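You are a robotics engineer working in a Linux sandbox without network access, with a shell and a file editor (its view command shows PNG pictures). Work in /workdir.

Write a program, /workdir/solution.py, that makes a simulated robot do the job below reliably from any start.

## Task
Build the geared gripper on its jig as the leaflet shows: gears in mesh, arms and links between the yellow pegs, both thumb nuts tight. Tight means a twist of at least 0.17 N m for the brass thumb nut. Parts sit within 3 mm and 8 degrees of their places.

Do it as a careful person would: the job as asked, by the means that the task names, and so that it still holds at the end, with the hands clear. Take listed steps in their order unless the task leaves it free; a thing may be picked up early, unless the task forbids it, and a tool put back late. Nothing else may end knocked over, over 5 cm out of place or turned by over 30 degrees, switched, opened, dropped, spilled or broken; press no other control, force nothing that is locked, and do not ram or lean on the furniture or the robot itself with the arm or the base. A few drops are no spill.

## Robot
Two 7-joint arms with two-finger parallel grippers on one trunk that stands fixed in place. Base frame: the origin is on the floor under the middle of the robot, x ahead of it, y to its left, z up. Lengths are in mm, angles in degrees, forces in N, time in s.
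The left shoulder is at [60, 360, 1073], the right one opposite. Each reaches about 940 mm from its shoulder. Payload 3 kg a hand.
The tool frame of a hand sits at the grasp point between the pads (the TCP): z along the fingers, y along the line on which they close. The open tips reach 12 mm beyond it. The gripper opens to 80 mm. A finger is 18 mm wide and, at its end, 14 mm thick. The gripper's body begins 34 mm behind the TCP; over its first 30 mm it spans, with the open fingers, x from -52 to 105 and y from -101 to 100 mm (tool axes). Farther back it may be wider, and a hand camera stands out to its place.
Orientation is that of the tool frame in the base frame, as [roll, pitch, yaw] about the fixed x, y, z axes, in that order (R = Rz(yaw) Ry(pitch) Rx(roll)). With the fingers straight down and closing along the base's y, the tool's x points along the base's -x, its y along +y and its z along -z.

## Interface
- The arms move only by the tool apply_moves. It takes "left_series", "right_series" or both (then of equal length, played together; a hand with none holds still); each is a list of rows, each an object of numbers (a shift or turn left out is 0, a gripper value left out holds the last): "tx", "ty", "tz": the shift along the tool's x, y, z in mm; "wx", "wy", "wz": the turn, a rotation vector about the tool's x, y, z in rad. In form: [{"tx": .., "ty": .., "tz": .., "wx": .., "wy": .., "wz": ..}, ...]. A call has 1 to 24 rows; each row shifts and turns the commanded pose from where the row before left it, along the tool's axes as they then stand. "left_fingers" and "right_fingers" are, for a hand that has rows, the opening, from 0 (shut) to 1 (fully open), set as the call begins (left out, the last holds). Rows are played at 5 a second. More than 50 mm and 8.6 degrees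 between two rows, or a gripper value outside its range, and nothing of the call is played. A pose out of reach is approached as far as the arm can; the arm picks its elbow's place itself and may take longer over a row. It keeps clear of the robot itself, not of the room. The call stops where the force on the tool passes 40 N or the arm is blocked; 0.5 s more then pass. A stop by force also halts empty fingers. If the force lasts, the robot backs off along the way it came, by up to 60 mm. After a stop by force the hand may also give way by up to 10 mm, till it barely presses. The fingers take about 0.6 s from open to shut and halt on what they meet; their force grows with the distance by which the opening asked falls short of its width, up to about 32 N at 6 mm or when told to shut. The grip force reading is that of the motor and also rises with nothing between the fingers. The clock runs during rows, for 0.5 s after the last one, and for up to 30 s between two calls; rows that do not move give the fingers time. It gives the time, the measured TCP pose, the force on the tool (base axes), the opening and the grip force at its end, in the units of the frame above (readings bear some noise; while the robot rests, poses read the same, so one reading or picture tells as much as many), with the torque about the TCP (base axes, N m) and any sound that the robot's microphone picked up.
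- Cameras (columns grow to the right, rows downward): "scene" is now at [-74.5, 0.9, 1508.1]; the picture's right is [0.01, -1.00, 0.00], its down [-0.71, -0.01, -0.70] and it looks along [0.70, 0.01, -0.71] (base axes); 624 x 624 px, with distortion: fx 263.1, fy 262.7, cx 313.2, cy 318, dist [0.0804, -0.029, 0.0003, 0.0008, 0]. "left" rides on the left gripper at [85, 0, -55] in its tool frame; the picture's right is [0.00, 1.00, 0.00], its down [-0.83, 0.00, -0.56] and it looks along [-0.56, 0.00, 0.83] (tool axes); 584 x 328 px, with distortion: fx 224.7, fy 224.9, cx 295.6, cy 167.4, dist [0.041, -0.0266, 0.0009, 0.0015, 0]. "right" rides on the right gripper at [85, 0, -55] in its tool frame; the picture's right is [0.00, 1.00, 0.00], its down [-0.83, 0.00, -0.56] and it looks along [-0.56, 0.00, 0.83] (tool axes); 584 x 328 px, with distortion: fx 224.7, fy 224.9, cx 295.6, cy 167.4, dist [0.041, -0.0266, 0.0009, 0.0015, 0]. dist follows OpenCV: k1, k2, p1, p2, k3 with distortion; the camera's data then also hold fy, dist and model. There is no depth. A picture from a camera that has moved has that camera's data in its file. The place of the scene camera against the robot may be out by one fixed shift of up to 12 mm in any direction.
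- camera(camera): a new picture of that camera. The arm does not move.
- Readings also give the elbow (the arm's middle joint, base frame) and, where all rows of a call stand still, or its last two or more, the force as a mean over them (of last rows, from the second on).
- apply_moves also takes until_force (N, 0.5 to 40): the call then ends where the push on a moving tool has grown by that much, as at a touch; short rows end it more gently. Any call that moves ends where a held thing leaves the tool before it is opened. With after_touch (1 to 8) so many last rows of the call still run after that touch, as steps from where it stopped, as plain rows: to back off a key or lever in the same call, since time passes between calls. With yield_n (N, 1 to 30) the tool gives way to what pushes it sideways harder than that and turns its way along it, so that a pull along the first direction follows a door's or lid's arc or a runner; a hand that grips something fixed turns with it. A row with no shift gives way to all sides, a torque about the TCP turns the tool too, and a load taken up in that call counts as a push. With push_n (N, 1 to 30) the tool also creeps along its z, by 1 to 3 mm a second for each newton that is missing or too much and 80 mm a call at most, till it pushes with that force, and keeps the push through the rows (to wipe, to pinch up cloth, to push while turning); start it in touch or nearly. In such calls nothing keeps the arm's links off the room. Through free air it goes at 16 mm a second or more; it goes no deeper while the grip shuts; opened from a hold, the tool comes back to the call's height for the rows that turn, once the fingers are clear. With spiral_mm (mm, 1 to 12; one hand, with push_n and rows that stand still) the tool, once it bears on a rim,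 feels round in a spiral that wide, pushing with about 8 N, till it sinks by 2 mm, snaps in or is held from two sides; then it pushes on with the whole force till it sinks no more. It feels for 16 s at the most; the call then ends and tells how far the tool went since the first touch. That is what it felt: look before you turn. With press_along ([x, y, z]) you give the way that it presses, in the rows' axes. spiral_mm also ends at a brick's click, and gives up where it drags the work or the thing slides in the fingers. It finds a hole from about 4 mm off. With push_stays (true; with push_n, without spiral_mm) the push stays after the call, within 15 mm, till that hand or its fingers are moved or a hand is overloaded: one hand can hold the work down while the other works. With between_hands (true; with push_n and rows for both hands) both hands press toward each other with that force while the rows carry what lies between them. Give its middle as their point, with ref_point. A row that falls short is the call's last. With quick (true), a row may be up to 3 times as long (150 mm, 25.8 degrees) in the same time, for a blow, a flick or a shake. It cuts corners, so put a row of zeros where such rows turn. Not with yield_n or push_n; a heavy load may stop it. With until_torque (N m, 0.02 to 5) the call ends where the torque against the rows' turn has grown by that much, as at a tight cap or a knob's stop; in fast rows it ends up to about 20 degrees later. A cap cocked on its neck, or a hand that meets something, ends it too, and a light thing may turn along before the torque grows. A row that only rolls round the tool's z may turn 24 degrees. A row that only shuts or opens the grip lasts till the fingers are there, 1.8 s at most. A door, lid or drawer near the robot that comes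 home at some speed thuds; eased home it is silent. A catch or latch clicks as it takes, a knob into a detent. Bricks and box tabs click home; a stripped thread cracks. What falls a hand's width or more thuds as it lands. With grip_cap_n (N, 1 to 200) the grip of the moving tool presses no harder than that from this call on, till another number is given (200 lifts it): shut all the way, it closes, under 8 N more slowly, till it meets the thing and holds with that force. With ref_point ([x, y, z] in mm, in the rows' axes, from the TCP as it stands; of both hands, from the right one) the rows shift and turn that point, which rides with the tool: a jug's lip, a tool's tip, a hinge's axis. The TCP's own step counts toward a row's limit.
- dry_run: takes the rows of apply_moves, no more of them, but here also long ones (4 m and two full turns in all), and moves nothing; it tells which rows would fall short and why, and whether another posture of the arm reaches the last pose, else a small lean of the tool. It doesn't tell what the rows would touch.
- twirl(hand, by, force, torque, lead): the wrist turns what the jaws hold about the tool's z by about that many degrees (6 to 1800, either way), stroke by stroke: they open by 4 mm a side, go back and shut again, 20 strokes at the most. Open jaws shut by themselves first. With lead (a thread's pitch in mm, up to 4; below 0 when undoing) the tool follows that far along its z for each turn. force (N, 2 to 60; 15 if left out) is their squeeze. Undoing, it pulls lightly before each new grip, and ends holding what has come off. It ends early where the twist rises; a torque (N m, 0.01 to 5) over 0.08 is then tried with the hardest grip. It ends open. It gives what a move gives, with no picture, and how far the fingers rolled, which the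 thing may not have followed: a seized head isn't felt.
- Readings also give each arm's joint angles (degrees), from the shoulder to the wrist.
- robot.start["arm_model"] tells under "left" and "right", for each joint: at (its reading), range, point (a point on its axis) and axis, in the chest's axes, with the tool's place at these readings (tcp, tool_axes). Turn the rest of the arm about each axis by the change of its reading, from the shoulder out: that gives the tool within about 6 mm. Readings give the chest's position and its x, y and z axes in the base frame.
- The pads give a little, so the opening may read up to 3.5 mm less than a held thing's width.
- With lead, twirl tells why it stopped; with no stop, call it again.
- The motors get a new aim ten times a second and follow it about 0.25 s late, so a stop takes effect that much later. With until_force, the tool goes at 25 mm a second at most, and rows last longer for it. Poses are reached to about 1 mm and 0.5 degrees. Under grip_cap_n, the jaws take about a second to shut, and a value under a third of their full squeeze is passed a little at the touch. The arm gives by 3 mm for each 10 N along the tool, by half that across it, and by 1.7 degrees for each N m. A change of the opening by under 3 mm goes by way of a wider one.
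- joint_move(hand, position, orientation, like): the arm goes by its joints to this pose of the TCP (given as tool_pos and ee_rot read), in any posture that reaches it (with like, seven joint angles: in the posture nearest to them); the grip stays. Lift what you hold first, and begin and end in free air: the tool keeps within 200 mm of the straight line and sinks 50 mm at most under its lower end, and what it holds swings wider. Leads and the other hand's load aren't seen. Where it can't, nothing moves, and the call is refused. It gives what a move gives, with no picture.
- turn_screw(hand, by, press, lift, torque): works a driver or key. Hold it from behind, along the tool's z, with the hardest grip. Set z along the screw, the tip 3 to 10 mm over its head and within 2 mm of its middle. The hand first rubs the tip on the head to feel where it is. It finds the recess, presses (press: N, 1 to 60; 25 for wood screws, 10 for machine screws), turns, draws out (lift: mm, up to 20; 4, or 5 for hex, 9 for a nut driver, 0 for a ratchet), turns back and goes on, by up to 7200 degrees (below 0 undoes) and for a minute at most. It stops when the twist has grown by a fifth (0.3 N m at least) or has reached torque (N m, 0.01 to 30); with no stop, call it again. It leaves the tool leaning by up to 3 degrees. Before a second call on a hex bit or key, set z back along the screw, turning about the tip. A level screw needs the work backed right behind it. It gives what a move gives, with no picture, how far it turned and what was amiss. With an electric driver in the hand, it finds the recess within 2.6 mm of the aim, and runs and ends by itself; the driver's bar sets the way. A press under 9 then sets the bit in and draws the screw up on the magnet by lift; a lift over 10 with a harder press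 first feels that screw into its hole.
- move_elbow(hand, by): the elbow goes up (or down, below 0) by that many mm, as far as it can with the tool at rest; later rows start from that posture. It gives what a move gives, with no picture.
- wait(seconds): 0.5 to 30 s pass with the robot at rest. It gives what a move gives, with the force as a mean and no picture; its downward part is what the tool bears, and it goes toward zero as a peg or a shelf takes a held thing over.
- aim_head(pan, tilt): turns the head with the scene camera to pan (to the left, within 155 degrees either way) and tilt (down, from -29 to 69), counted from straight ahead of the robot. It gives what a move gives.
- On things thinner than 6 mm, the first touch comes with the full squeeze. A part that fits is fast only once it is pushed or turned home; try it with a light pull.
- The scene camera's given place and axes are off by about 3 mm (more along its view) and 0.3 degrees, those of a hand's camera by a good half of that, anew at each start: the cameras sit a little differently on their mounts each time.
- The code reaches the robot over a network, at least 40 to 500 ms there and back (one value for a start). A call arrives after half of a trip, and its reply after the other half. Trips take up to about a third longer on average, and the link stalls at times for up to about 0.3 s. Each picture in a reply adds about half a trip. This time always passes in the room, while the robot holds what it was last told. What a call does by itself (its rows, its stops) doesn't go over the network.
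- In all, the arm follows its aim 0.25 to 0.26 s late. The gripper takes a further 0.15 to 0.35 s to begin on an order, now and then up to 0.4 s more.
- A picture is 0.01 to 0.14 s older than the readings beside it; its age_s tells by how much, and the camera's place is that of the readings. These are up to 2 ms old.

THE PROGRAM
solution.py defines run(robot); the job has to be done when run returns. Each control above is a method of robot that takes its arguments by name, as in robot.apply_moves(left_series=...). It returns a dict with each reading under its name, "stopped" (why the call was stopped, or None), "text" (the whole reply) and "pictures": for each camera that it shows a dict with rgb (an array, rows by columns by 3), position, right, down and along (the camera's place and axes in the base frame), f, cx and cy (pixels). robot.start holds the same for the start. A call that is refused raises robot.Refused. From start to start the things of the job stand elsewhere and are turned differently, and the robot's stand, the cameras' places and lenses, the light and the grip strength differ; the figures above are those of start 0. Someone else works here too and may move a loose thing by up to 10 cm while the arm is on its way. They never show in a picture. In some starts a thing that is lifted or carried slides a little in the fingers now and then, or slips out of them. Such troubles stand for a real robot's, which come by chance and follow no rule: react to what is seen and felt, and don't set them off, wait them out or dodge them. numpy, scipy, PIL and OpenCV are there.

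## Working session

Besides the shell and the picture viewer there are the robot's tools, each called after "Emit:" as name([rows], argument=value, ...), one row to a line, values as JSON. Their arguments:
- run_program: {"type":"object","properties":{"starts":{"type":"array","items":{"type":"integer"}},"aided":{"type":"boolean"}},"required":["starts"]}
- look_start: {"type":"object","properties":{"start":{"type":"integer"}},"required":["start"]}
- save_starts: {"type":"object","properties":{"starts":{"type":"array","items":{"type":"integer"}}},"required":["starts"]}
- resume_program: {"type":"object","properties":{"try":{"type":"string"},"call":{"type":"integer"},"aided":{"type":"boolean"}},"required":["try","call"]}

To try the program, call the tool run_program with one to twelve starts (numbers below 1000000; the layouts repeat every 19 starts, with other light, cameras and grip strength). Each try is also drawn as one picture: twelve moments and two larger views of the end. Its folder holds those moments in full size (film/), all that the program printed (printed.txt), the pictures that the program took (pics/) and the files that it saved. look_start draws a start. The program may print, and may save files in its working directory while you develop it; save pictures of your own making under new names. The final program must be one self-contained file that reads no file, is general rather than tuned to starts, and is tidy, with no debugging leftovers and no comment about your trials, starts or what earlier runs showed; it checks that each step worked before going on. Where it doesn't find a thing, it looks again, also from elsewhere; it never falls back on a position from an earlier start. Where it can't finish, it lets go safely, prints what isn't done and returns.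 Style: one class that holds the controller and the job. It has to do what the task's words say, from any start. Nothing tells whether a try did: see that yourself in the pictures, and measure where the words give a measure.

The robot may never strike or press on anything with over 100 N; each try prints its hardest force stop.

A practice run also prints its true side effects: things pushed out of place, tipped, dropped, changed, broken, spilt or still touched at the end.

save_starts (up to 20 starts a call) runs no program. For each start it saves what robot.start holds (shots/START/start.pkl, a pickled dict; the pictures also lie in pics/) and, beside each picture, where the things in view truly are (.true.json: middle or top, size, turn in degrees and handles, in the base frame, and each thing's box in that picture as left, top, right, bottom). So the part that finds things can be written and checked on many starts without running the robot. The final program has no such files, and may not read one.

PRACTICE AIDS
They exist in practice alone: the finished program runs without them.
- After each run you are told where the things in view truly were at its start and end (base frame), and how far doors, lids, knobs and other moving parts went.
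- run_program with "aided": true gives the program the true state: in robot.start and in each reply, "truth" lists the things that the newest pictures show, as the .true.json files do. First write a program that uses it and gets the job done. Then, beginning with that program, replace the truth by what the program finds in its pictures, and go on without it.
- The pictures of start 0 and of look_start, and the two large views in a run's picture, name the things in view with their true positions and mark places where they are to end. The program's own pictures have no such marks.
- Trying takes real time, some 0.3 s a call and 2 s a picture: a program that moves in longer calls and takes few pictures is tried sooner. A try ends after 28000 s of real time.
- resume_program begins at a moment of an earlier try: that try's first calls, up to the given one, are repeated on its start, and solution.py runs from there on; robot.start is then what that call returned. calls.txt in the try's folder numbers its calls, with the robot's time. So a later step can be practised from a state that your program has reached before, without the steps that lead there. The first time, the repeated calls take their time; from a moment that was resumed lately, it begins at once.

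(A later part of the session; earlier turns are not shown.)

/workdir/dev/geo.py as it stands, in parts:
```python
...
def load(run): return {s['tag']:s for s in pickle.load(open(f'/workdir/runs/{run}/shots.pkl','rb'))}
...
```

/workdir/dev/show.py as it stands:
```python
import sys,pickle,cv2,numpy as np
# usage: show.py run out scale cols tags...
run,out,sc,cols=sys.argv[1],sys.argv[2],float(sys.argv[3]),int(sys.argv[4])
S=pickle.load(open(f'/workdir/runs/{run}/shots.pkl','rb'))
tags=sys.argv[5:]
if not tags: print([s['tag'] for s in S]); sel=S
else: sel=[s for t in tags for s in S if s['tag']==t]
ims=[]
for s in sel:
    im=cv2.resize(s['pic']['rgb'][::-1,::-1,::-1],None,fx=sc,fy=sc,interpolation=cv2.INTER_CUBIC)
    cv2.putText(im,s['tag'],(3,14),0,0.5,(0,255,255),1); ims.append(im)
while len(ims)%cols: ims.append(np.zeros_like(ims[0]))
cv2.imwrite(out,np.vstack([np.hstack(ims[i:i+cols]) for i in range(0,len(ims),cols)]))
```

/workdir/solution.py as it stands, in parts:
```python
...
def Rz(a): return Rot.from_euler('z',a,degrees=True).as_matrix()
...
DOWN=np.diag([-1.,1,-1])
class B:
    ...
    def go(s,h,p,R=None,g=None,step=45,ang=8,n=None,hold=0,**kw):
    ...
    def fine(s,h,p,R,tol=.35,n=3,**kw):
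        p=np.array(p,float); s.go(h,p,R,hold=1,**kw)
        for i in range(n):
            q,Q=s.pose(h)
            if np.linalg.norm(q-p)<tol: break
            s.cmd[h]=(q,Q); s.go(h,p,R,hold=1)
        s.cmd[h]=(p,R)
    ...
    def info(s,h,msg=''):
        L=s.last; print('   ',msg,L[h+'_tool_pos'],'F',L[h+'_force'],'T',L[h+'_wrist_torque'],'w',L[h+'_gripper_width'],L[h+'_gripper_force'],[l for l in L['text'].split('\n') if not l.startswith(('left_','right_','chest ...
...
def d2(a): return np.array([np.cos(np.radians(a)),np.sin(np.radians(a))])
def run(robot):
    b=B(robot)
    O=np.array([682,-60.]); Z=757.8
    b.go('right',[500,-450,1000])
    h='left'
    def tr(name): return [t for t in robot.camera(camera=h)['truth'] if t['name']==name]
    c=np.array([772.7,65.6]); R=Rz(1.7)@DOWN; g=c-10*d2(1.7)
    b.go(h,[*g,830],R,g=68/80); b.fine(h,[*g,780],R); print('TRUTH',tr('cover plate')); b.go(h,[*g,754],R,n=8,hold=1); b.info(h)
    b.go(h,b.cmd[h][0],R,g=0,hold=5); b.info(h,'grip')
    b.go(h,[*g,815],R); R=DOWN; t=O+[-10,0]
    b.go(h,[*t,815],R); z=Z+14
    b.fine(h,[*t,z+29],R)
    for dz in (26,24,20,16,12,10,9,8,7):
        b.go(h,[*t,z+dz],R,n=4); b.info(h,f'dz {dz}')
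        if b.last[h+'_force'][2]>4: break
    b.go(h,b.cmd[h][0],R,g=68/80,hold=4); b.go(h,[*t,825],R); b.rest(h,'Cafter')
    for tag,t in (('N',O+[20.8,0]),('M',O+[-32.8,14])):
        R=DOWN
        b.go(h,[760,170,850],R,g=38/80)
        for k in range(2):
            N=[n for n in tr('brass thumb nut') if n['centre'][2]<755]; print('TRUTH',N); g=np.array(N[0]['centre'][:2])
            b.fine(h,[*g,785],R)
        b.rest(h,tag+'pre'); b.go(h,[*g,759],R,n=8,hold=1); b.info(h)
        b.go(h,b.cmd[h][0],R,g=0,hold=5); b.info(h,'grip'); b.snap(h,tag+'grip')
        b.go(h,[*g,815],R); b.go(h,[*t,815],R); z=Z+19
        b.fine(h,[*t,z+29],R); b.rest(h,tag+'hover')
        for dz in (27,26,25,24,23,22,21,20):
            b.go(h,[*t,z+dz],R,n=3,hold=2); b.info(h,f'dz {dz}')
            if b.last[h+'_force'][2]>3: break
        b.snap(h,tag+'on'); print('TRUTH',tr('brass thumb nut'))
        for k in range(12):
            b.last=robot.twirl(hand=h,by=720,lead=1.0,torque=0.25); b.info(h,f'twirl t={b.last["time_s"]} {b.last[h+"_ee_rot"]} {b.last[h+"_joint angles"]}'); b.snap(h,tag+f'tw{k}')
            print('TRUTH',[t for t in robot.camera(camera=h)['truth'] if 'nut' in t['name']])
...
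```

Emit:
run_program(starts=[0], aided=true)

```text
start 0: the program ran to its end; ended at 195 s after 102 calls; force stops 0; side effects: none; picture: runs/007_start0/film.png
truly, at the start (base frame, mm): gear arm middle [641.0, 86.0, 750.0], turned 166.0 degrees; straight link middle [609.0, -183.0, 750.0], turned -20.0 degrees; left jaw middle [750.0, -207.0, 751.0], turned -81.0 degrees; gear arm middle [631.0, 201.0, 750.0], turned -16.0 degrees; straight link middle [609.0, -244.0, 750.0], turned -12.0 degrees; right jaw middle [712.0, -296.0, 751.0], turned 105.0 degrees; drive pinion middle [617.0, -294.0, 753.0], turned 19.0 degrees; cover plate middle [771.0, 66.0, 744.0], turned -88.0 degrees; brass thumb nut middle [752.0, 198.0, 747.0], turned -175.0 degrees; brass thumb nut middle [789.0, 147.0, 747.0], turned 169.0 degrees; gripper jig middle [717.0, -60.0, 762.0], turned -90.0 degrees; ink pad middle [650.0, -500.0, 808.0], turned -90.0 degrees; blue lead middle [653.0, 345.0, 743.0]; gripper leaflet middle [888.0, -60.0, 889.0], turned -90.0 degrees; blue plug middle [742.0, 319.0, 746.0], turned -90.0 degrees; blue plug middle [742.0, 371.0, 746.0], turned -90.0 degrees
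truly, at the end (base frame, mm): gear arm middle [641.0, 86.0, 750.0], turned 166.0 degrees; straight link middle [609.0, -183.0, 750.0], turned -20.0 degrees; left jaw middle [750.0, -207.0, 751.0], turned -81.0 degrees; gear arm middle [631.0, 201.0, 750.0], turned -16.0 degrees; straight link middle [609.0, -244.0, 750.0], turned -12.0 degrees; right jaw middle [712.0, -296.0, 751.0], turned 105.0 degrees; drive pinion middle [617.0, -294.0, 753.0], turned 19.0 degrees; cover plate middle [770.0, 59.0, 744.0], turned -87.0 degrees; brass thumb nut middle [706.0, -62.0, 780.0], turned -48.0 degrees; brass thumb nut middle [652.0, -52.0, 768.0], turned -72.0 degrees; gripper jig middle [707.0, -62.0, 762.0], turned -89.0 degrees; gripper leaflet middle [888.0, -60.0, 889.0], turned -90.0 degrees; ink pad middle [650.0, -500.0, 808.0], turned -90.0 degrees; test card middle [630.0, -670.0, 800.0], turned -85.0 degrees; rubber stamp middle [810.0, -490.0, 839.0], turned -90.0 degrees; blue plug middle [742.0, 319.0, 746.0], turned -90.0 degrees
.0] T [0.01, 0.04, -0.01] w 23.6 32.6 []
left go [649.2 -46.  802.8] -> [648.8 -45.7 802.1] err [-0.4  0.3 -0.7] [ 0.1 -0.1  0. ] None F [-1.1, 0.1, 0.3] w 23.6 t 154.5
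    dz 26 [648.8, -45.7, 802.1] F [-1.1, 0.1, 0.3] T [0.02, 0.04, 0.0] w 23.6 31.9 []
left go [649.2 -46.  801.8] -> [648.9 -45.7 802.1] err [-0.3  0.3  0.3] [ 0.1 -0.1  0. ] None F [0.1, 0.2, -0.6] w 23.6 t 156.4
    dz 25 [648.9, -45.7, 802.1] F [0.1, 0.2, -0.6] T [0.01, -0.04, 0.0] w 23.6 32.0 []
left go [649.2 -46.  800.8] -> [648.9 -45.5 801. ] err [-0.3  0.5  0.2] [ 0.1 -0.1  0. ] None F [0.5, 0.4, -0.6] w 23.6 t 158.3
    dz 24 [648.9, -45.5, 801.0] F [0.5, 0.4, -0.6] T [0.02, 0.02, -0.01] w 23.6 31.5 []
left go [649.2 -46.  799.8] -> [649.  -45.6 800. ] err [-0.2  0.4  0.2] [ 0.1 -0.1  0. ] None F [0.0, 0.1, -0.8] w 23.6 t 160.1
    dz 23 [649.0, -45.6, 800.0] F [0.0, 0.1, -0.8] T [0.03, 0.03, 0.0] w 23.6 32.0 []
left go [649.2 -46.  798.8] -> [649.1 -45.6 799. ] err [-0.1  0.4  0.2] [ 0.1 -0.1  0. ] None F [0.2, 0.2, -0.5] w 23.6 t 161.9
    dz 22 [649.1, -45.6, 799.0] F [0.2, 0.2, -0.5] T [-0.02, 0.01, -0.01] w 23.6 32.1 []
left go [649.2 -46.  797.8] -> [648.9 -45.5 798. ] err [-0.3  0.5  0.2] [ 0.1 -0.1  0. ] None F [0.1, -0.9, 0.3] w 23.6 t 163.8
    dz 21 [648.9, -45.5, 798.0] F [0.1, -0.9, 0.3] T [-0.02, 0.03, 0.01] w 23.6 32.1 []
left go [649.2 -46.  796.8] -> [648.9 -45.6 798. ] err [-0.3  0.4  1.2] [0. 0. 0.] None F [0.0, 0.5, 1.7] w 23.6 t 165.7
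    dz 20 [648.9, -45.6, 798.0] F [0.0, 0.5, 1.7] T [-0.01, 0.01, 0.0] w 23.6 31.9 []
TRUTH [{'name': 'brass thumb nut', 'centre': [706.0, -62.0, 780.0], 'size': [25.0, 25.0, 15.0], 'yaw': -47.0, 'tilt': 30, 'foot_top_z': [765.0, 795.0]}, {'name': 'brass thumb nut', 'centre': [649.0, -46.0, 786.0], 'size': [25.0, 25.0, 15.0], 'yaw': 168.0, 'tilt': 0, 'foot_top_z': [778.0, 793.0]}]
    twirl t=190.8 [-179.9, -0.3, 109.6] [24.0, 51.0, 13.2, 84.1, -14.3, 46.8, -28.0] [648.1, -45.6, 795.7] F [-0.5, -0.5, 0.2] T [0.0, 0.01, 0.01] w 0.0 16.7 ['fingers rolled: 250.0', 'strokes: 2', 'stopped: the grip shut on nothing']
TRUTH [{'name': 'brass thumb nut', 'centre': [706.0, -62.0, 780.0], 'size': [25.0, 25.0, 15.0], 'yaw': -48.0, 'tilt': 30, 'foot_top_z': [765.0, 795.0]}, {'name': 'brass thumb nut', 'centre': [652.0, -52.0, 768.0], 'size': [25.0, 25.0, 15.0], 'yaw': -72.0, 'tilt': 45, 'foot_top_z': [751.0, 786.0]}]
left go [648.1 -45.6 835.7] -> [647.9 -45.2 835.1] err [-0.2  0.4 -0.6] [-0.  -0.   0.1] None F [-0.9, 1.1, -0.5] w 0.0 t 192.9
```

```bash
cd /workdir; cut -c1-330 runs/007_start0/printed.txt | grep -v "^left go" | head -70
```

```text
right go [ 500 -450 1000] -> [ 499.5 -450.3  999.1] err [-0.5 -0.3 -0.9] [0.1 0.  0.1] None F [0.0, -0.6, 1.2] w 80.1 t 1.5
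TRUTH [{'name': 'cover plate', 'centre': [771.0, 66.0, 744.0], 'size': [59.0, 88.0, 8.0], 'yaw': -88.0, 'tilt': 0, 'foot_top_z': [740.0, 748.0]}]
     [763.0, 64.5, 753.5] F [0.3, -0.1, -0.5] T [-0.01, 0.01, 0.0] w 68.1 0.1 []
    grip [763.0, 64.4, 753.6] F [-0.5, -0.7, -0.3] T [0.01, -0.03, 0.01] w 58.3 32.1 []
   TEXT ["left joints allow a turn about the tool's z of: [250.0, -100.0]", 'stopped in row 2 (left hand): the held thing left the tool; the commanded pose is now the measured one']
    dz 26 [672.4, -60.1, 797.6] F [1.6, 0.9, -0.2] T [0.04, 0.01, -0.01] w 0.1 24.8 []
    dz 24 [672.4, -60.1, 795.5] F [-0.4, -0.2, 0.5] T [0.01, 0.0, 0.01] w 0.1 24.8 []
    dz 20 [672.6, -60.1, 791.3] F [-0.6, 0.1, -0.7] T [0.0, -0.02, -0.01] w 0.1 25.3 []
    dz 16 [671.9, -60.2, 788.0] F [-0.5, 0.2, -0.2] T [-0.01, 0.03, -0.02] w 0.1 24.5 []
    dz 12 [672.0, -60.2, 783.0] F [0.6, -0.1, -0.3] T [-0.01, -0.01, -0.02] w 0.1 24.9 []
    dz 10 [672.2, -60.1, 781.7] F [-0.4, -0.5, 0.4] T [0.0, -0.04, -0.02] w 0.1 25.4 []
    dz 9 [672.1, -59.8, 780.9] F [-0.6, -0.1, -0.2] T [0.0, -0.02, 0.01] w 0.1 24.2 []
    dz 8 [672.2, -60.0, 780.1] F [0.0, 0.5, 0.2] T [0.01, -0.03, -0.01] w 0.1 24.8 []
    dz 7 [672.1, -59.9, 778.9] F [0.0, -0.4, -0.1] T [-0.01, -0.01, -0.02] w 0.1 24.6 []
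TRUTH [{'name': 'brass thumb nut', 'centre': [752.0, 198.0, 747.0], 'size': [25.0, 25.0, 15.0], 'yaw': -175.0, 'tilt': 0, 'foot_top_z': [740.0, 755.0]}, {'name': 'brass thumb nut', 'centre': [789.0, 147.0, 747.0], 'size': [25.0, 25.0, 15.0], 'yaw': 169.0, 'tilt': 0, 'foot_top_z': [740.0, 755.0]}]
TRUTH [{'name': 'brass thumb nut', 'centre': [752.0, 198.0, 747.0], 'size': [25.0, 25.0, 15.0], 'yaw': -175.0, 'tilt': 0, 'foot_top_z': [740.0, 755.0]}, {'name': 'brass thumb nut', 'centre': [789.0, 147.0, 747.0], 'size': [25.0, 25.0, 15.0], 'yaw': 169.0, 'tilt': 0, 'foot_top_z': [740.0, 755.0]}]
     [752.5, 198.7, 759.4] F [-0.2, 0.0, -0.4] T [0.01, -0.01, -0.05] w 38.0 0.1 []
    grip [752.5, 198.6, 759.4] F [-0.6, 0.2, 0.3] T [0.02, -0.02, 0.02] w 24.0 31.2 []
    dz 27 [702.1, -60.1, 804.1] F [0.4, 0.2, -0.2] T [0.01, -0.01, 0.02] w 24.0 31.7 []
    dz 26 [702.3, -60.1, 802.9] F [1.1, -0.2, 0.1] T [-0.01, 0.01, -0.01] w 24.0 32.3 []
    dz 25 [702.8, -60.2, 802.1] F [2.3, 0.0, 1.1] T [0.01, -0.03, 0.04] w 24.0 31.8 []
    dz 24 [703.0, -60.2, 801.7] F [2.3, 0.0, 1.9] T [0.02, -0.02, 0.03] w 24.0 32.1 []
    dz 23 [703.0, -60.4, 799.8] F [1.8, 1.2, -0.6] T [0.01, -0.03, 0.02] w 24.0 31.4 []
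    dz 22 [702.9, -60.3, 799.7] F [2.7, 1.3, 1.2] T [0.0, -0.04, 0.01] w 24.0 31.9 []
    dz 21 [703.0, -60.4, 798.2] F [0.5, 1.0, -1.0] T [-0.03, -0.02, -0.01] w 24.0 31.6 []
    dz 20 [703.0, -60.3, 797.7] F [0.5, 0.0, 1.3] T [0.03, 0.0, 0.0] w 24.0 31.7 []
TRUTH [{'name': 'brass thumb nut', 'centre': [703.0, -60.0, 786.0], 'size': [25.0, 25.0, 15.0], 'yaw': -174.0, 'tilt': 0, 'foot_top_z': [778.0, 793.0]}, {'name': 'brass thumb nut', 'centre': [789.0, 147.0, 747.0], 'size': [25.0, 25.0, 15.0], 'yaw': 169.0, 'tilt': 0, 'foot_top_z': [740.0, 755.0]}]
    twirl t=117.1 [179.6, 0.1, 120.3] [26.5, 60.5, 10.9, 64.2, -11.8, 56.0, -21.1] [701.1, -61.8, 804.9] F [-0.4, 0.8, -0.1] T [0.01, 0.01, 0.05] w 0.1 16.5 ['fingers rolled: 240.0', 'strokes: 2', 'stopped: the grip shut on nothing']
TRUTH [{'name': 'brass thumb nut', 'centre': [706.0, -62.0, 780.0], 'size': [25.0, 25.0, 15.0], 'yaw': -47.0, 'tilt': 30, 'foot_top_z': [765.0, 795.0]}, {'name': 'brass thumb nut', 'centre': [789.0, 147.0, 747.0], 'size': [25.0, 25.0, 15.0], 'yaw': 169.0, 'tilt': 0, 'foot_top_z': [740.0, 755.0]}]
TRUTH [{'name': 'brass thumb nut', 'centre': [789.0, 147.0, 747.0], 'size': [25.0, 25.0, 15.0], 'yaw': 169.0, 'tilt': 0, 'foot_top_z': [740.0, 755.0]}]
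TRUTH [{'name': 'brass thumb nut', 'centre': [789.0, 147.0, 747.0], 'size': [25.0, 25.0, 15.0], 'yaw': 169.0, 'tilt': 0, 'foot_top_z': [740.0, 755.0]}]
     [789.5, 147.1, 759.3] F [-0.1, -0.5, 0.5] T [0.0, 0.04, -0.01] w 38.1 0.1 []
    grip [789.5, 147.1, 759.4] F [0.1, 0.1, -0.5] T [0.03, 0.0, -0.02] w 23.6 31.8 []
    dz 27 [648.7, -45.7, 803.2] F [0.2, 0.9, -1.0] T [0.01, 0.04, -0.01] w 23.6 32.6 []
    dz 26 [648.8, -45.7, 802.1] F [-1.1, 0.1, 0.3] T [0.02, 0.04, 0.0] w 23.6 31.9 []
    dz 25 [648.9, -45.7, 802.1] F [0.1, 0.2, -0.6] T [0.01, -0.04, 0.0] w 23.6 32.0 []
    dz 24 [648.9, -45.5, 801.0] F [0.5, 0.4, -0.6] T [0.02, 0.02, -0.01] w 23.6 31.5 []
    dz 23 [649.0, -45.6, 800.0] F [0.0, 0.1, -0.8] T [0.03, 0.03, 0.0] w 23.6 32.0 []
    dz 22 [649.1, -45.6, 799.0] F [0.2, 0.2, -0.5] T [-0.02, 0.01, -0.01] w 23.6 32.1 []
    dz 21 [648.9, -45.5, 798.0] F [0.1, -0.9, 0.3] T [-0.02, 0.03, 0.01] w 23.6 32.1 []
    dz 20 [648.9, -45.6, 798.0] F [0.0, 0.5, 1.7] T [-0.01, 0.01, 0.0] w 23.6 31.9 []
TRUTH [{'name': 'brass thumb nut', 'centre': [706.0, -62.0, 780.0], 'size': [25.0, 25.0, 15.0], 'yaw': -47.0, 'tilt': 30, 'foot_top_z': [765.0, 795.0]}, {'name': 'brass thumb nut', 'centre': [649.0, -46.0, 786.0], 'size': [25.0, 25.0, 15.0], 'yaw': 168.0, 'tilt': 0, 'foot_top_z': [778.0, 793.0]}]
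    twirl t=190.8 [-179.9, -0.3, 109.6] [24.0, 51.0, 13.2, 84.1, -14.3, 46.8, -28.0] [648.1, -45.6, 795.7] F [-0.5, -0.5, 0.2] T [0.0, 0.01, 0.01] w 0.0 16.7 ['fingers rolled: 250.0', 'strokes: 2', 'stopped: the grip shut on nothing']
TRUTH [{'name': 'brass thumb nut', 'centre': [706.0, -62.0, 780.0], 'size': [25.0, 25.0, 15.0], 'yaw': -48.0, 'tilt': 30, 'foot_top_z': [765.0, 795.0]}, {'name': 'brass thumb nut', 'centre': [652.0, -52.0, 768.0], 'size': [25.0, 25.0, 15.0], 'yaw': -72.0, 'tilt': 45, 'foot_top_z': [751.0, 786.0]}]
```

View /workdir/runs/007_start0/film.png

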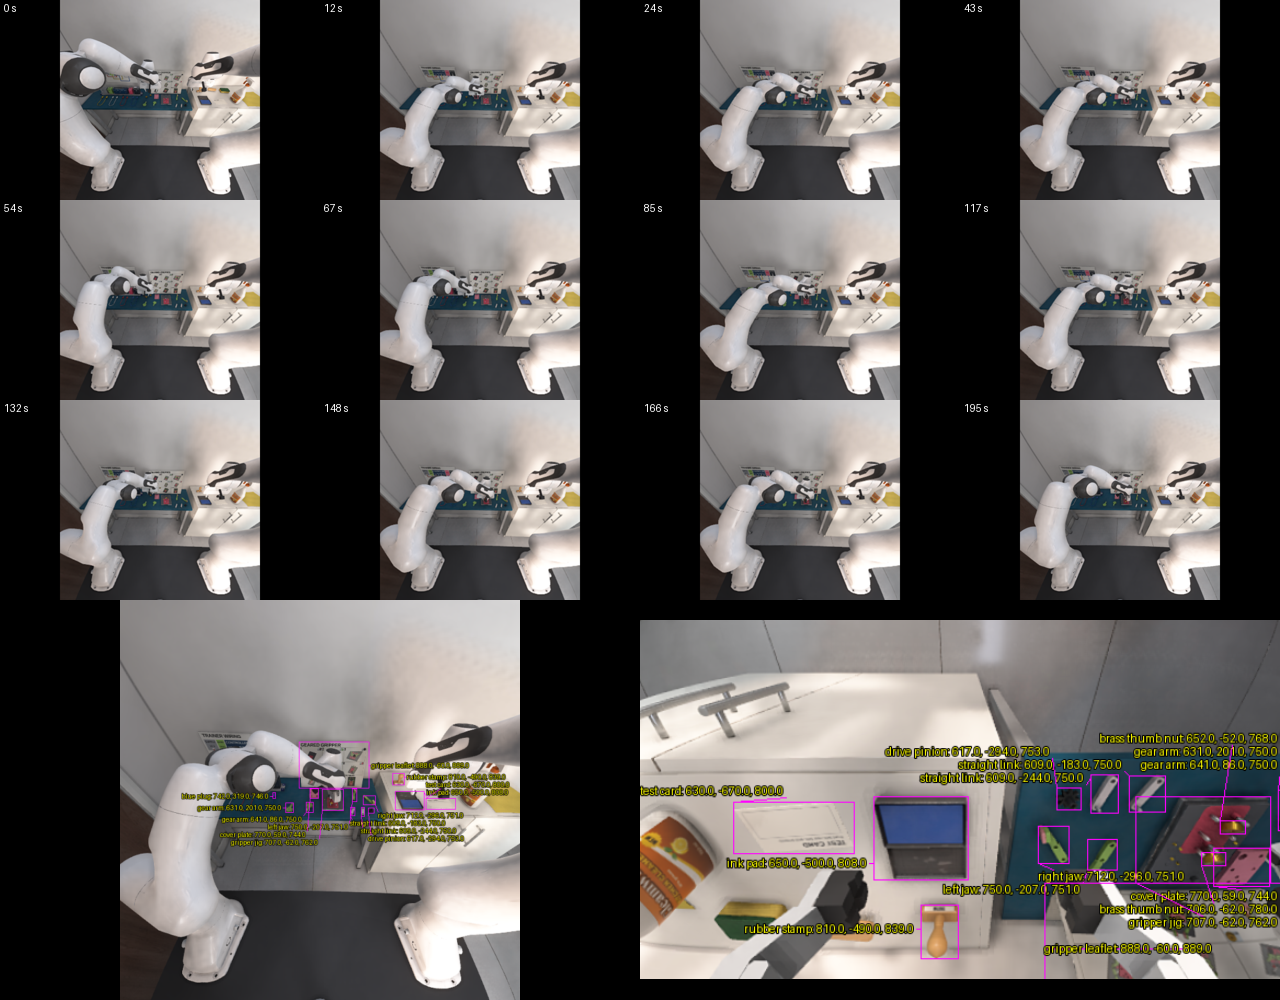

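```bash
cd /workdir; python3 dev/show.py 007_start0 pics/a.png 1.2 2 Cafter Nhover Non Ntw0 Mhover Mon; python3 - <<'EOF'
import pickle
S=pickle.load(open('/workdir/runs/007_start0/shots.pkl','rb'))
for s in S:
    print(s['tag'],[(t['name'][:8],t['centre'],t['yaw']) for t in s['read'].get('truth',[]) if 'jig' in t['name'] or 'cover' in t['name']])
EOF
grep -n "^left go" runs/007_start0/printed.txt | sed -n '16,40p' | cut -c1-220
```

```text
Cafter [('cover pl', [770.0, 59.0, 744.0], -87.0), ('gripper ', [707.0, -62.0, 762.0], -89.0)]
Npre [('cover pl', [770.0, 59.0, 744.0], -87.0), ('gripper ', [707.0, -62.0, 762.0], -89.0)]
Ngrip [('cover pl', [770.0, 59.0, 744.0], -87.0), ('gripper ', [707.0, -62.0, 762.0], -89.0)]
Nhover [('cover pl', [770.0, 59.0, 744.0], -87.0), ('gripper ', [707.0, -62.0, 762.0], -89.0)]
Non [('cover pl', [770.0, 59.0, 744.0], -87.0), ('gripper ', [707.0, -62.0, 762.0], -89.0)]
Ntw0 [('cover pl', [770.0, 59.0, 744.0], -87.0), ('gripper ', [707.0, -62.0, 762.0], -89.0)]
Nafter [('cover pl', [770.0, 59.0, 744.0], -87.0), ('gripper ', [707.0, -62.0, 762.0], -89.0)]
Mpre [('cover pl', [770.0, 59.0, 744.0], -87.0), ('gripper ', [707.0, -62.0, 762.0], -89.0)]
Mgrip [('cover pl', [770.0, 59.0, 744.0], -87.0), ('gripper ', [707.0, -62.0, 762.0], -89.0)]
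Mhover [('cover pl', [770.0, 59.0, 744.0], -87.0), ('gripper ', [707.0, -62.0, 762.0], -89.0)]
Mon [('cover pl', [770.0, 59.0, 744.0], -87.0), ('gripper ', [707.0, -62.0, 762.0], -89.0)]
Mtw0 [('cover pl', [770.0, 59.0, 744.0], -87.0), ('gripper ', [707.0, -62.0, 762.0], -89.0)]
Mafter [('cover pl', [770.0, 59.0, 744.0], -87.0), ('gripper ', [707.0, -62.0, 762.0], -89.0)]
25:left go [672.  -60.  783.8] -> [672.  -60.2 783. ] err [ 0.  -0.2 -0.8] [0.2 0.3 0.2] None F [0.6, -0.1, -0.3] w 0.1 t 29.0
27:left go [672.  -60.  781.8] -> [672.2 -60.1 781.7] err [ 0.2 -0.1 -0.1] [0.2 0.3 0.2] None F [-0.4, -0.5, 0.4] w 0.1 t 30.6
29:left go [672.  -60.  780.8] -> [672.1 -59.8 780.9] err [0.1 0.2 0.1] [0.2 0.3 0.2] None F [-0.6, -0.1, -0.2] w 0.1 t 32.3
31:left go [672.  -60.  779.8] -> [672.2 -60.  780.1] err [0.2 0.  0.3] [0.2 0.3 0.2] None F [0.0, 0.5, 0.2] w 0.1 t 34.1
33:left go [672.  -60.  778.8] -> [672.1 -59.9 778.9] err [0.1 0.1 0.1] [0.2 0.3 0.2] None F [0.0, -0.4, -0.1] w 0.1 t 35.8
35:left go [672.  -60.  778.8] -> [672.  -59.8 779. ] err [0.  0.2 0.2] [0.2 0.3 0.2] None F [-0.8, -0.4, 1.0] w 6.3 t 42.4
36:left go [672. -60. 825.] -> [672.3 -60.8 824.8] err [ 0.3 -0.8 -0.2] [0.4 0.3 0.3] None F [0.7, 0.0, -0.2] w 67.8 t 44.3
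37:left go [760 170 850] -> [760.4 170.4 851.4] err [0.4 0.4 1.4] [0.2 0.4 0.2] None F [0.4, 0.2, -0.1] w 38.0 t 48.2
39:left go [752. 198. 785.] -> [751.1 198.6 785.8] err [-0.9  0.6  0.8] [0.3 0.3 0.3] None F [-0.9, -0.6, -0.2] w 38.0 t 50.1
40:left go [752. 198. 785.] -> [751.7 197.7 784.6] err [-0.3 -0.3 -0.4] [-0.1 -0.1 -0.2] None F [-0.1, -0.4, 0.1] w 38.0 t 51.4
41:left go [752. 198. 785.] -> [752.6 197.6 785.6] err [ 0.6 -0.4  0.6] [-0.1 -0.1  0.3] None F [-0.4, 0.1, 0.8] w 38.0 t 52.7
42:left go [752. 198. 785.] -> [751.4 197.7 784.6] err [-0.6 -0.3 -0.4] [-0.1 -0.1 -0.2] None F [0.4, -0.8, -0.2] w 38.0 t 53.9
44:left go [752. 198. 785.] -> [751.4 197.6 784.7] err [-0.6 -0.4 -0.3] [-0.1 -0.1 -0.2] None F [-0.9, 0.4, -0.3] w 38.0 t 55.7
45:left go [752. 198. 785.] -> [752.7 198.1 785.3] err [0.7 0.1 0.3] [0.2 0.2 0.2] None F [-0.3, 0.4, -0.1] w 38.0 t 57.1
46:left go [752. 198. 785.] -> [751.2 198.  785.1] err [-0.8  0.   0.1] [0.2 0.2 0.2] None F [-0.3, 0.7, 0.5] w 38.0 t 58.4
47:left go [752. 198. 785.] -> [752.1 198.7 784.9] err [ 0.1  0.7 -0.1] [-0.1 -0.3 -0.2] None F [-0.2, 0.1, -0.8] w 38.0 t 59.7
48:left go [752. 198. 759.] -> [752.5 198.7 759.4] err [0.5 0.7 0.4] [-0.1 -0.3 -0.2] None F [-0.2, 0.0, -0.4] w 38.0 t 64.2
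50:left go [752. 198. 759.] -> [752.5 198.6 759.4] err [0.5 0.6 0.4] [-0.1 -0.3 -0.2] None F [-0.6, 0.2, 0.3] w 24.0 t 66.7
52:left go [752. 198. 815.] -> [751.9 198.8 815.3] err [-0.1  0.8  0.3] [-0.1 -0.2 -0.2] None F [0.2, -0.1, -1.1] w 24.0 t 68.5
53:left go [702.8 -60.  815. ] -> [702.4 -59.4 816.3] err [-0.4  0.6  1.3] [-0.  -0.3 -0.1] None F [0.3, -0.8, -0.2] w 24.0 t 70.5
54:left go [702.8 -60.  805.8] -> [702.  -59.3 806.5] err [-0.8  0.7  0.7] [-0.1 -0.3 -0.2] None F [0.1, -0.2, 0.2] w 24.0 t 71.8
55:left go [702.8 -60.  805.8] -> [703.7 -59.7 806.3] err [0.9 0.3 0.5] [-0.1  0.3 -0.2] None F [0.3, 0.0, -0.8] w 24.0 t 73.0
56:left go [702.8 -60.  805.8] -> [702.1 -60.  805.8] err [-0.7  0.   0. ] [-0.1 -0.3 -0.2] None F [-0.2, 1.4, -0.2] w 24.0 t 74.3
57:left go [702.8 -60.  805.8] -> [702.2 -60.  805.7] err [-0.6  0.  -0.1] [-0.1  0.2  0.3] None F [0.2, -0.8, 0.0] w 24.0 t 75.6
58:left go [702.8 -60.  803.8] -> [702.1 -60.1 804.1] err [-0.7 -0.1  0.3] [-0.1  0.2  0.3] None F [0.4, 0.2, -0.2] w 24.0 t 79.3
```

View /workdir/pics/a.png

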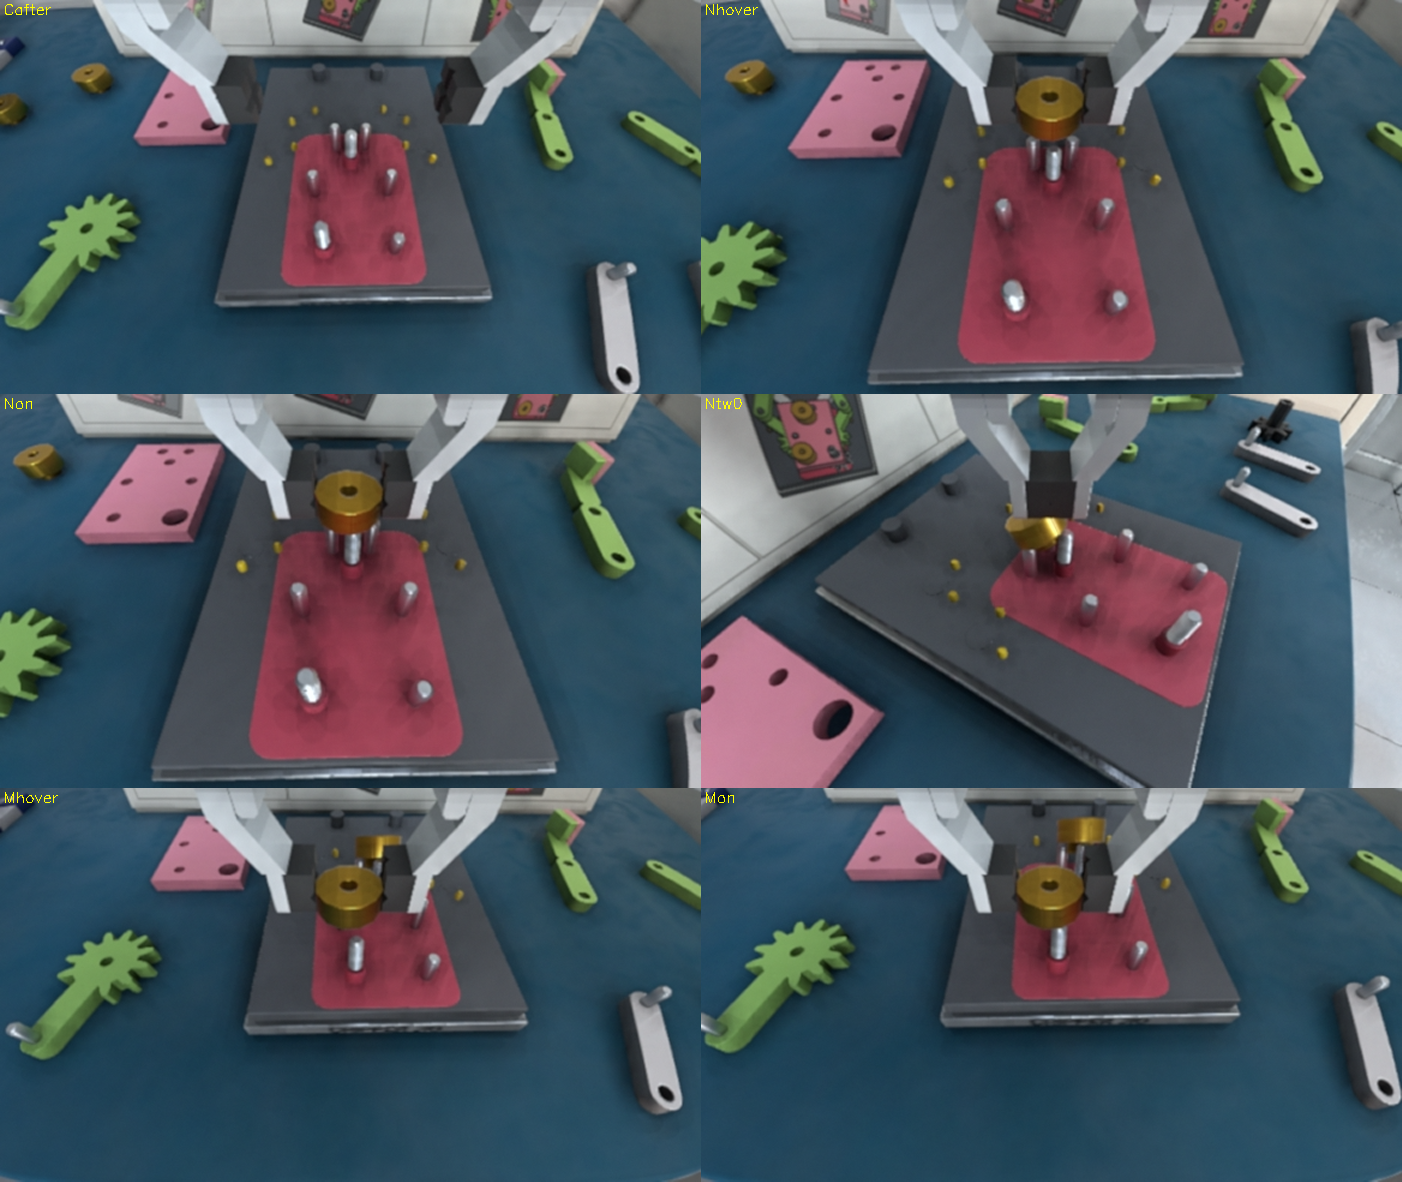

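```bash
cd /workdir; sed -n 2,16p runs/007_start0/printed.txt | cut -c1-250; python3 - <<'EOF'
s=open('/workdir/solution.py').read()
s=s.replace("""    c=np.array([772.7,65.6]); R=Rz(1.7)@DOWN; g=c-10*d2(1.7)
    b.go(h,[*g,830],R,g=68/80); b.fine(h,[*g,780],R); print('TRUTH',tr('cover plate')); b.go(h,[*g,754],R,n=8,hold=1); b.info(h)
    b.go(h,b.cmd[h][0],R,g=0,hold=5); b.info(h,'grip')
    b.go(h,[*g,815],R); R=DOWN; t=O+[-10,0]
    b.go(h,[*t,815],R); z=Z+14
""","""    def jig():
        j=tr('gripper jig')[0]; print('JIG',j); return np.array(j['centre'][:2])-35*d2(j['yaw']+90)
    for k in range(3):
        b.go(h,[760,65,830],DOWN,g=68/80); T=tr('cover plate')[0]; print('TRUTH',T); a=T['yaw']+90
        c=np.array(T['centre'][:2])+1*d2(a); R=Rz(a)@DOWN; g=c-10*d2(a)
        b.go(h,[*g,780],R,hold=2);  b.go(h,[*g,754],R,n=8,hold=1); b.info(h)
        b.go(h,b.cmd[h][0],R,g=0,hold=5); b.info(h,'grip')
        b.go(h,[*g,815],R); R=DOWN; t=jig()+[-10,0]
        b.go(h,[*t,815],R); z=Z+14
        if b.last[h+'_gripper_width']>50: break
""").replace("for tag,t in (('N',O+[20.8,0]),('M',O+[-32.8,14])):","for tag,t in (('N',[20.8,0]),('M',[-32.8,14])):").replace("b.go(h,[*g,815],R); b.go(h,[*t,815],R); z=Z+19","b.go(h,[*g,815],R); t=jig()+t; b.go(h,[*t,815],R); z=Z+19").replace("b.fine(h,[*g,785],R)","b.go(h,[*g,785],R,hold=2)").replace("b.fine(h,[*t,z+29],R)","b.go(h,[*t,z+31],R,hold=2); b.go(h,[*t,z+29],R,n=3,hold=2)")
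open('/workdir/solution.py','w').write(s)
EOF
```

```text
left go [762.7  65.3 830. ] -> [762.7  65.2 831.1] err [-0.  -0.1  1.1] [-0.11  0.2   0.1 ] None F [0.7, -0.6, 0.5] w 68.1 t 3.5
left go [762.7  65.3 780. ] -> [762.7  66.1 780.8] err [-0.   0.8  0.8] [-0.2   0.09  0.1 ] None F [-0.4, -0.2, 0.2] w 68.1 t 5.0
left go [762.7  65.3 780. ] -> [762.7  65.  780. ] err [-0.  -0.3  0. ] [0.3  0.01 0.1 ] None F [0.4, -0.1, -0.1] w 68.1 t 6.2
TRUTH [{'name': 'cover plate', 'centre': [771.0, 66.0, 744.0], 'size': [59.0, 88.0, 8.0], 'yaw': -88.0, 'tilt': 0, 'foot_top_z': [740.0, 748.0]}]
left go [762.7  65.3 754. ] -> [763.   64.5 753.5] err [ 0.3 -0.8 -0.5] [0.3  0.11 0.1 ] None F [0.3, -0.1, -0.5] w 68.1 t 9.5
     [763.0, 64.5, 753.5] F [0.3, -0.1, -0.5] T [-0.01, 0.01, 0.0] w 68.1 0.1 []
left go [762.7  65.3 754. ] -> [763.   64.4 753.6] err [ 0.3 -0.9 -0.4] [0.3  0.01 0.1 ] None F [-0.5, -0.7, -0.3] w 58.3 t 11.9
    grip [763.0, 64.4, 753.6] F [-0.5, -0.7, -0.3] T [0.01, -0.03, 0.01] w 58.3 32.1 []
left go [762.7  65.3 815. ] -> [762.7  64.3 813.9] err [-0.  -1.  -1.1] [0.3  0.01 0.  ] stopped in row 2 (left hand): the held thing left the tool; the commanded pose is now the measured one F [-1.6, 0.7, -0.5] w 0.1 t 14.1
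   TEXT ["left joints allow a turn about the tool's z of: [250.0, -100.0]", 'stopped in row 2 (left hand): the held thing left the tool; the commanded pose is now the measured one']
left go [672. -60. 815.] -> [673.1 -60.3 814.5] err [ 1.1 -0.3 -0.5] [ 0.3 -0.2  0.3] None F [1.1, 1.1, -1.0] w 0.1 t 15.7
left go [672.  -60.  800.8] -> [672.8 -60.8 800.4] err [ 0.8 -0.8 -0.4] [ 0.2 -0.1  0.2] None F [0.7, 0.5, -0.7] w 0.1 t 16.9
left go [672.  -60.  800.8] -> [671.6 -59.5 801. ] err [-0.4  0.5  0.2] [-0.2 -0.1 -0.2] None F [0.5, 0.7, -0.1] w 0.1 t 18.2
left go [672.  -60.  800.8] -> [671.5 -59.6 801. ] err [-0.5  0.4  0.2] [-0.2 -0.1 -0.2] None F [0.1, 0.7, 0.3] w 0.1 t 19.5
left go [672.  -60.  800.8] -> [672.5 -59.9 800.3] err [ 0.5  0.1 -0.5] [0.2 0.2 0.2] None F [0.6, 0.1, 0.3] w 0.1 t 20.7
```

Emit:
run_program(starts=[0], aided=true)

```text
start 0: the program ran to its end; ended at 379 s after 102 calls; force stops 0; side effects: none; picture: runs/008_start0/film.png
truly, at the start (base frame, mm): gear arm middle [641.0, 86.0, 750.0], turned 166.0 degrees; straight link middle [609.0, -183.0, 750.0], turned -20.0 degrees; left jaw middle [750.0, -207.0, 751.0], turned -81.0 degrees; gear arm middle [631.0, 201.0, 750.0], turned -16.0 degrees; straight link middle [609.0, -244.0, 750.0], turned -12.0 degrees; right jaw middle [712.0, -296.0, 751.0], turned 105.0 degrees; drive pinion middle [617.0, -294.0, 753.0], turned 19.0 degrees; cover plate middle [771.0, 66.0, 744.0], turned -88.0 degrees; brass thumb nut middle [752.0, 198.0, 747.0], turned -175.0 degrees; brass thumb nut middle [789.0, 147.0, 747.0], turned 169.0 degrees; gripper jig middle [717.0, -60.0, 762.0], turned -90.0 degrees; ink pad middle [650.0, -500.0, 808.0], turned -90.0 degrees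; blue lead middle [653.0, 345.0, 743.0]; gripper leaflet middle [888.0, -60.0, 889.0], turned -90.0 degrees; blue plug middle [742.0, 319.0, 746.0], turned -90.0 degrees; blue plug middle [742.0, 371.0, 746.0], turned -90.0 degrees
truly, at the end (base frame, mm): gear arm middle [641.0, 86.0, 750.0], turned 166.0 degrees; straight link middle [609.0, -183.0, 750.0], turned -20.0 degrees; left jaw middle [750.0, -207.0, 751.0], turned -81.0 degrees; gear arm middle [631.0, 201.0, 750.0], turned -16.0 degrees; straight link middle [609.0, -244.0, 750.0], turned -12.0 degrees; right jaw middle [712.0, -296.0, 751.0], turned 105.0 degrees; drive pinion middle [617.0, -294.0, 753.0], turned 19.0 degrees; cover plate middle [680.0, -60.0, 770.0], turned -90.0 degrees; brass thumb nut middle [648.0, -46.0, 782.0], turned -180.0 degrees; brass thumb nut middle [789.0, 147.0, 747.0], turned 169.0 degrees; gripper jig middle [716.0, -60.0, 762.0], turned -90.0 degrees; gripper leaflet middle [888.0, -60.0, 889.0], turned -90.0 degrees; ink pad middle [650.0, -500.0, 808.0], turned -90.0 degrees; test card middle [630.0, -670.0, 800.0], turned -85.0 degrees; rubber stamp middle [810.0, -490.0, 839.0], turned -90.0 degrees; blue plug middle [742.0, 319.0, 746.0], turned -90.0 degrees
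olled: 720.0', 'strokes: 5']
TRUTH [{'name': 'brass thumb nut', 'centre': [649.0, -46.0, 786.0], 'size': [25.0, 25.0, 15.0], 'yaw': -165.0, 'tilt': 0, 'foot_top_z': [778.0, 793.0]}, {'name': 'brass thumb nut', 'centre': [789.0, 147.0, 747.0], 'size': [25.0, 25.0, 15.0], 'yaw': 169.0, 'tilt': 0, 'foot_top_z': [740.0, 755.0]}]
    twirl t=218.6 [-179.9, -0.5, -0.7] [11.0, 55.1, 30.2, 83.6, -33.0, 49.9, -128.7] [647.5, -46.0, 796.6] F [0.0, 0.0, -0.7] T [0.02, -0.02, 0.01] w 37.9 0.0 ['fingers rolled: 720.0', 'strokes: 5']
TRUTH [{'name': 'brass thumb nut', 'centre': [648.0, -46.0, 784.0], 'size': [25.0, 25.0, 15.0], 'yaw': -165.0, 'tilt': 0, 'foot_top_z': [776.0, 791.0]}, {'name': 'brass thumb nut', 'centre': [789.0, 147.0, 747.0], 'size': [25.0, 25.0, 15.0], 'yaw': 169.0, 'tilt': 0, 'foot_top_z': [740.0, 755.0]}]
    twirl t=271.9 [179.9, -0.4, -1.0] [11.0, 55.3, 30.1, 83.5, -32.9, 49.7, -129.1] [648.1, -46.2, 794.3] F [1.1, -0.3, 1.0] T [0.03, -0.01, 0.01] w 37.9 0.1 ['fingers rolled: 720.0', 'strokes: 5']
TRUTH [{'name': 'brass thumb nut', 'centre': [648.0, -46.0, 782.0], 'size': [25.0, 25.0, 15.0], 'yaw': -166.0, 'tilt': 0, 'foot_top_z': [774.0, 789.0]}, {'name': 'brass thumb nut', 'centre': [789.0, 147.0, 747.0], 'size': [25.0, 25.0, 15.0], 'yaw': 169.0, 'tilt': 0, 'foot_top_z': [740.0, 755.0]}]
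    twirl t=332.5 [179.9, -0.7, -0.9] [11.1, 54.9, 29.9, 83.9, -32.8, 49.4, -129.0] [648.1, -46.1, 796.6] F [-0.6, 0.6, -0.5] T [-0.02, 0.0, 0.01] w 38.0 0.0 ['fingers rolled: 720.0', 'strokes: 5']
TRUTH [{'name': 'brass thumb nut', 'centre': [648.0, -46.0, 782.0], 'size': [25.0, 25.0, 15.0], 'yaw': -176.0, 'tilt': 0, 'foot_top_z': [774.0, 789.0]}, {'name': 'brass thumb nut', 'centre': [789.0, 147.0, 747.0], 'size': [25.0, 25.0, 15.0], 'yaw': 169.0, 'tilt': 0, 'foot_top_z': [740.0, 755.0]}]
    twirl t=374.9 [179.6, -0.7, 44.3] [16.8, 52.5, 22.4, 84.4, -25.1, 47.5, -87.4] [647.6, -46.0, 796.3] F [0.5, 0.6, -0.3] T [-0.02, 0.01, 0.01] w 38.4 0.0 ['fingers rolled: 311.0', 'strokes: 4', 'stopped: the twist at the wrist rose to the torque asked for']
TRUTH [{'name': 'brass thumb nut', 'centre': [648.0, -46.0, 782.0], 'size': [25.0, 25.0, 15.0], 'yaw': -180.0, 'tilt': 0, 'foot_top_z': [774.0, 789.0]}, {'name': 'brass thumb nut', 'centre': [789.0, 147.0, 747.0], 'size': [25.0, 25.0, 15.0], 'yaw': 169.0, 'tilt': 0, 'foot_top_z': [740.0, 755.0]}]
left go [647.6 -46.  836.3] -> [648.2 -45.8 836.8] err [0.6 0.2 0.5] [-0.   0.   0.1] None F [0.7, 0.3, -1.0] w 38.4 t 377.0
```

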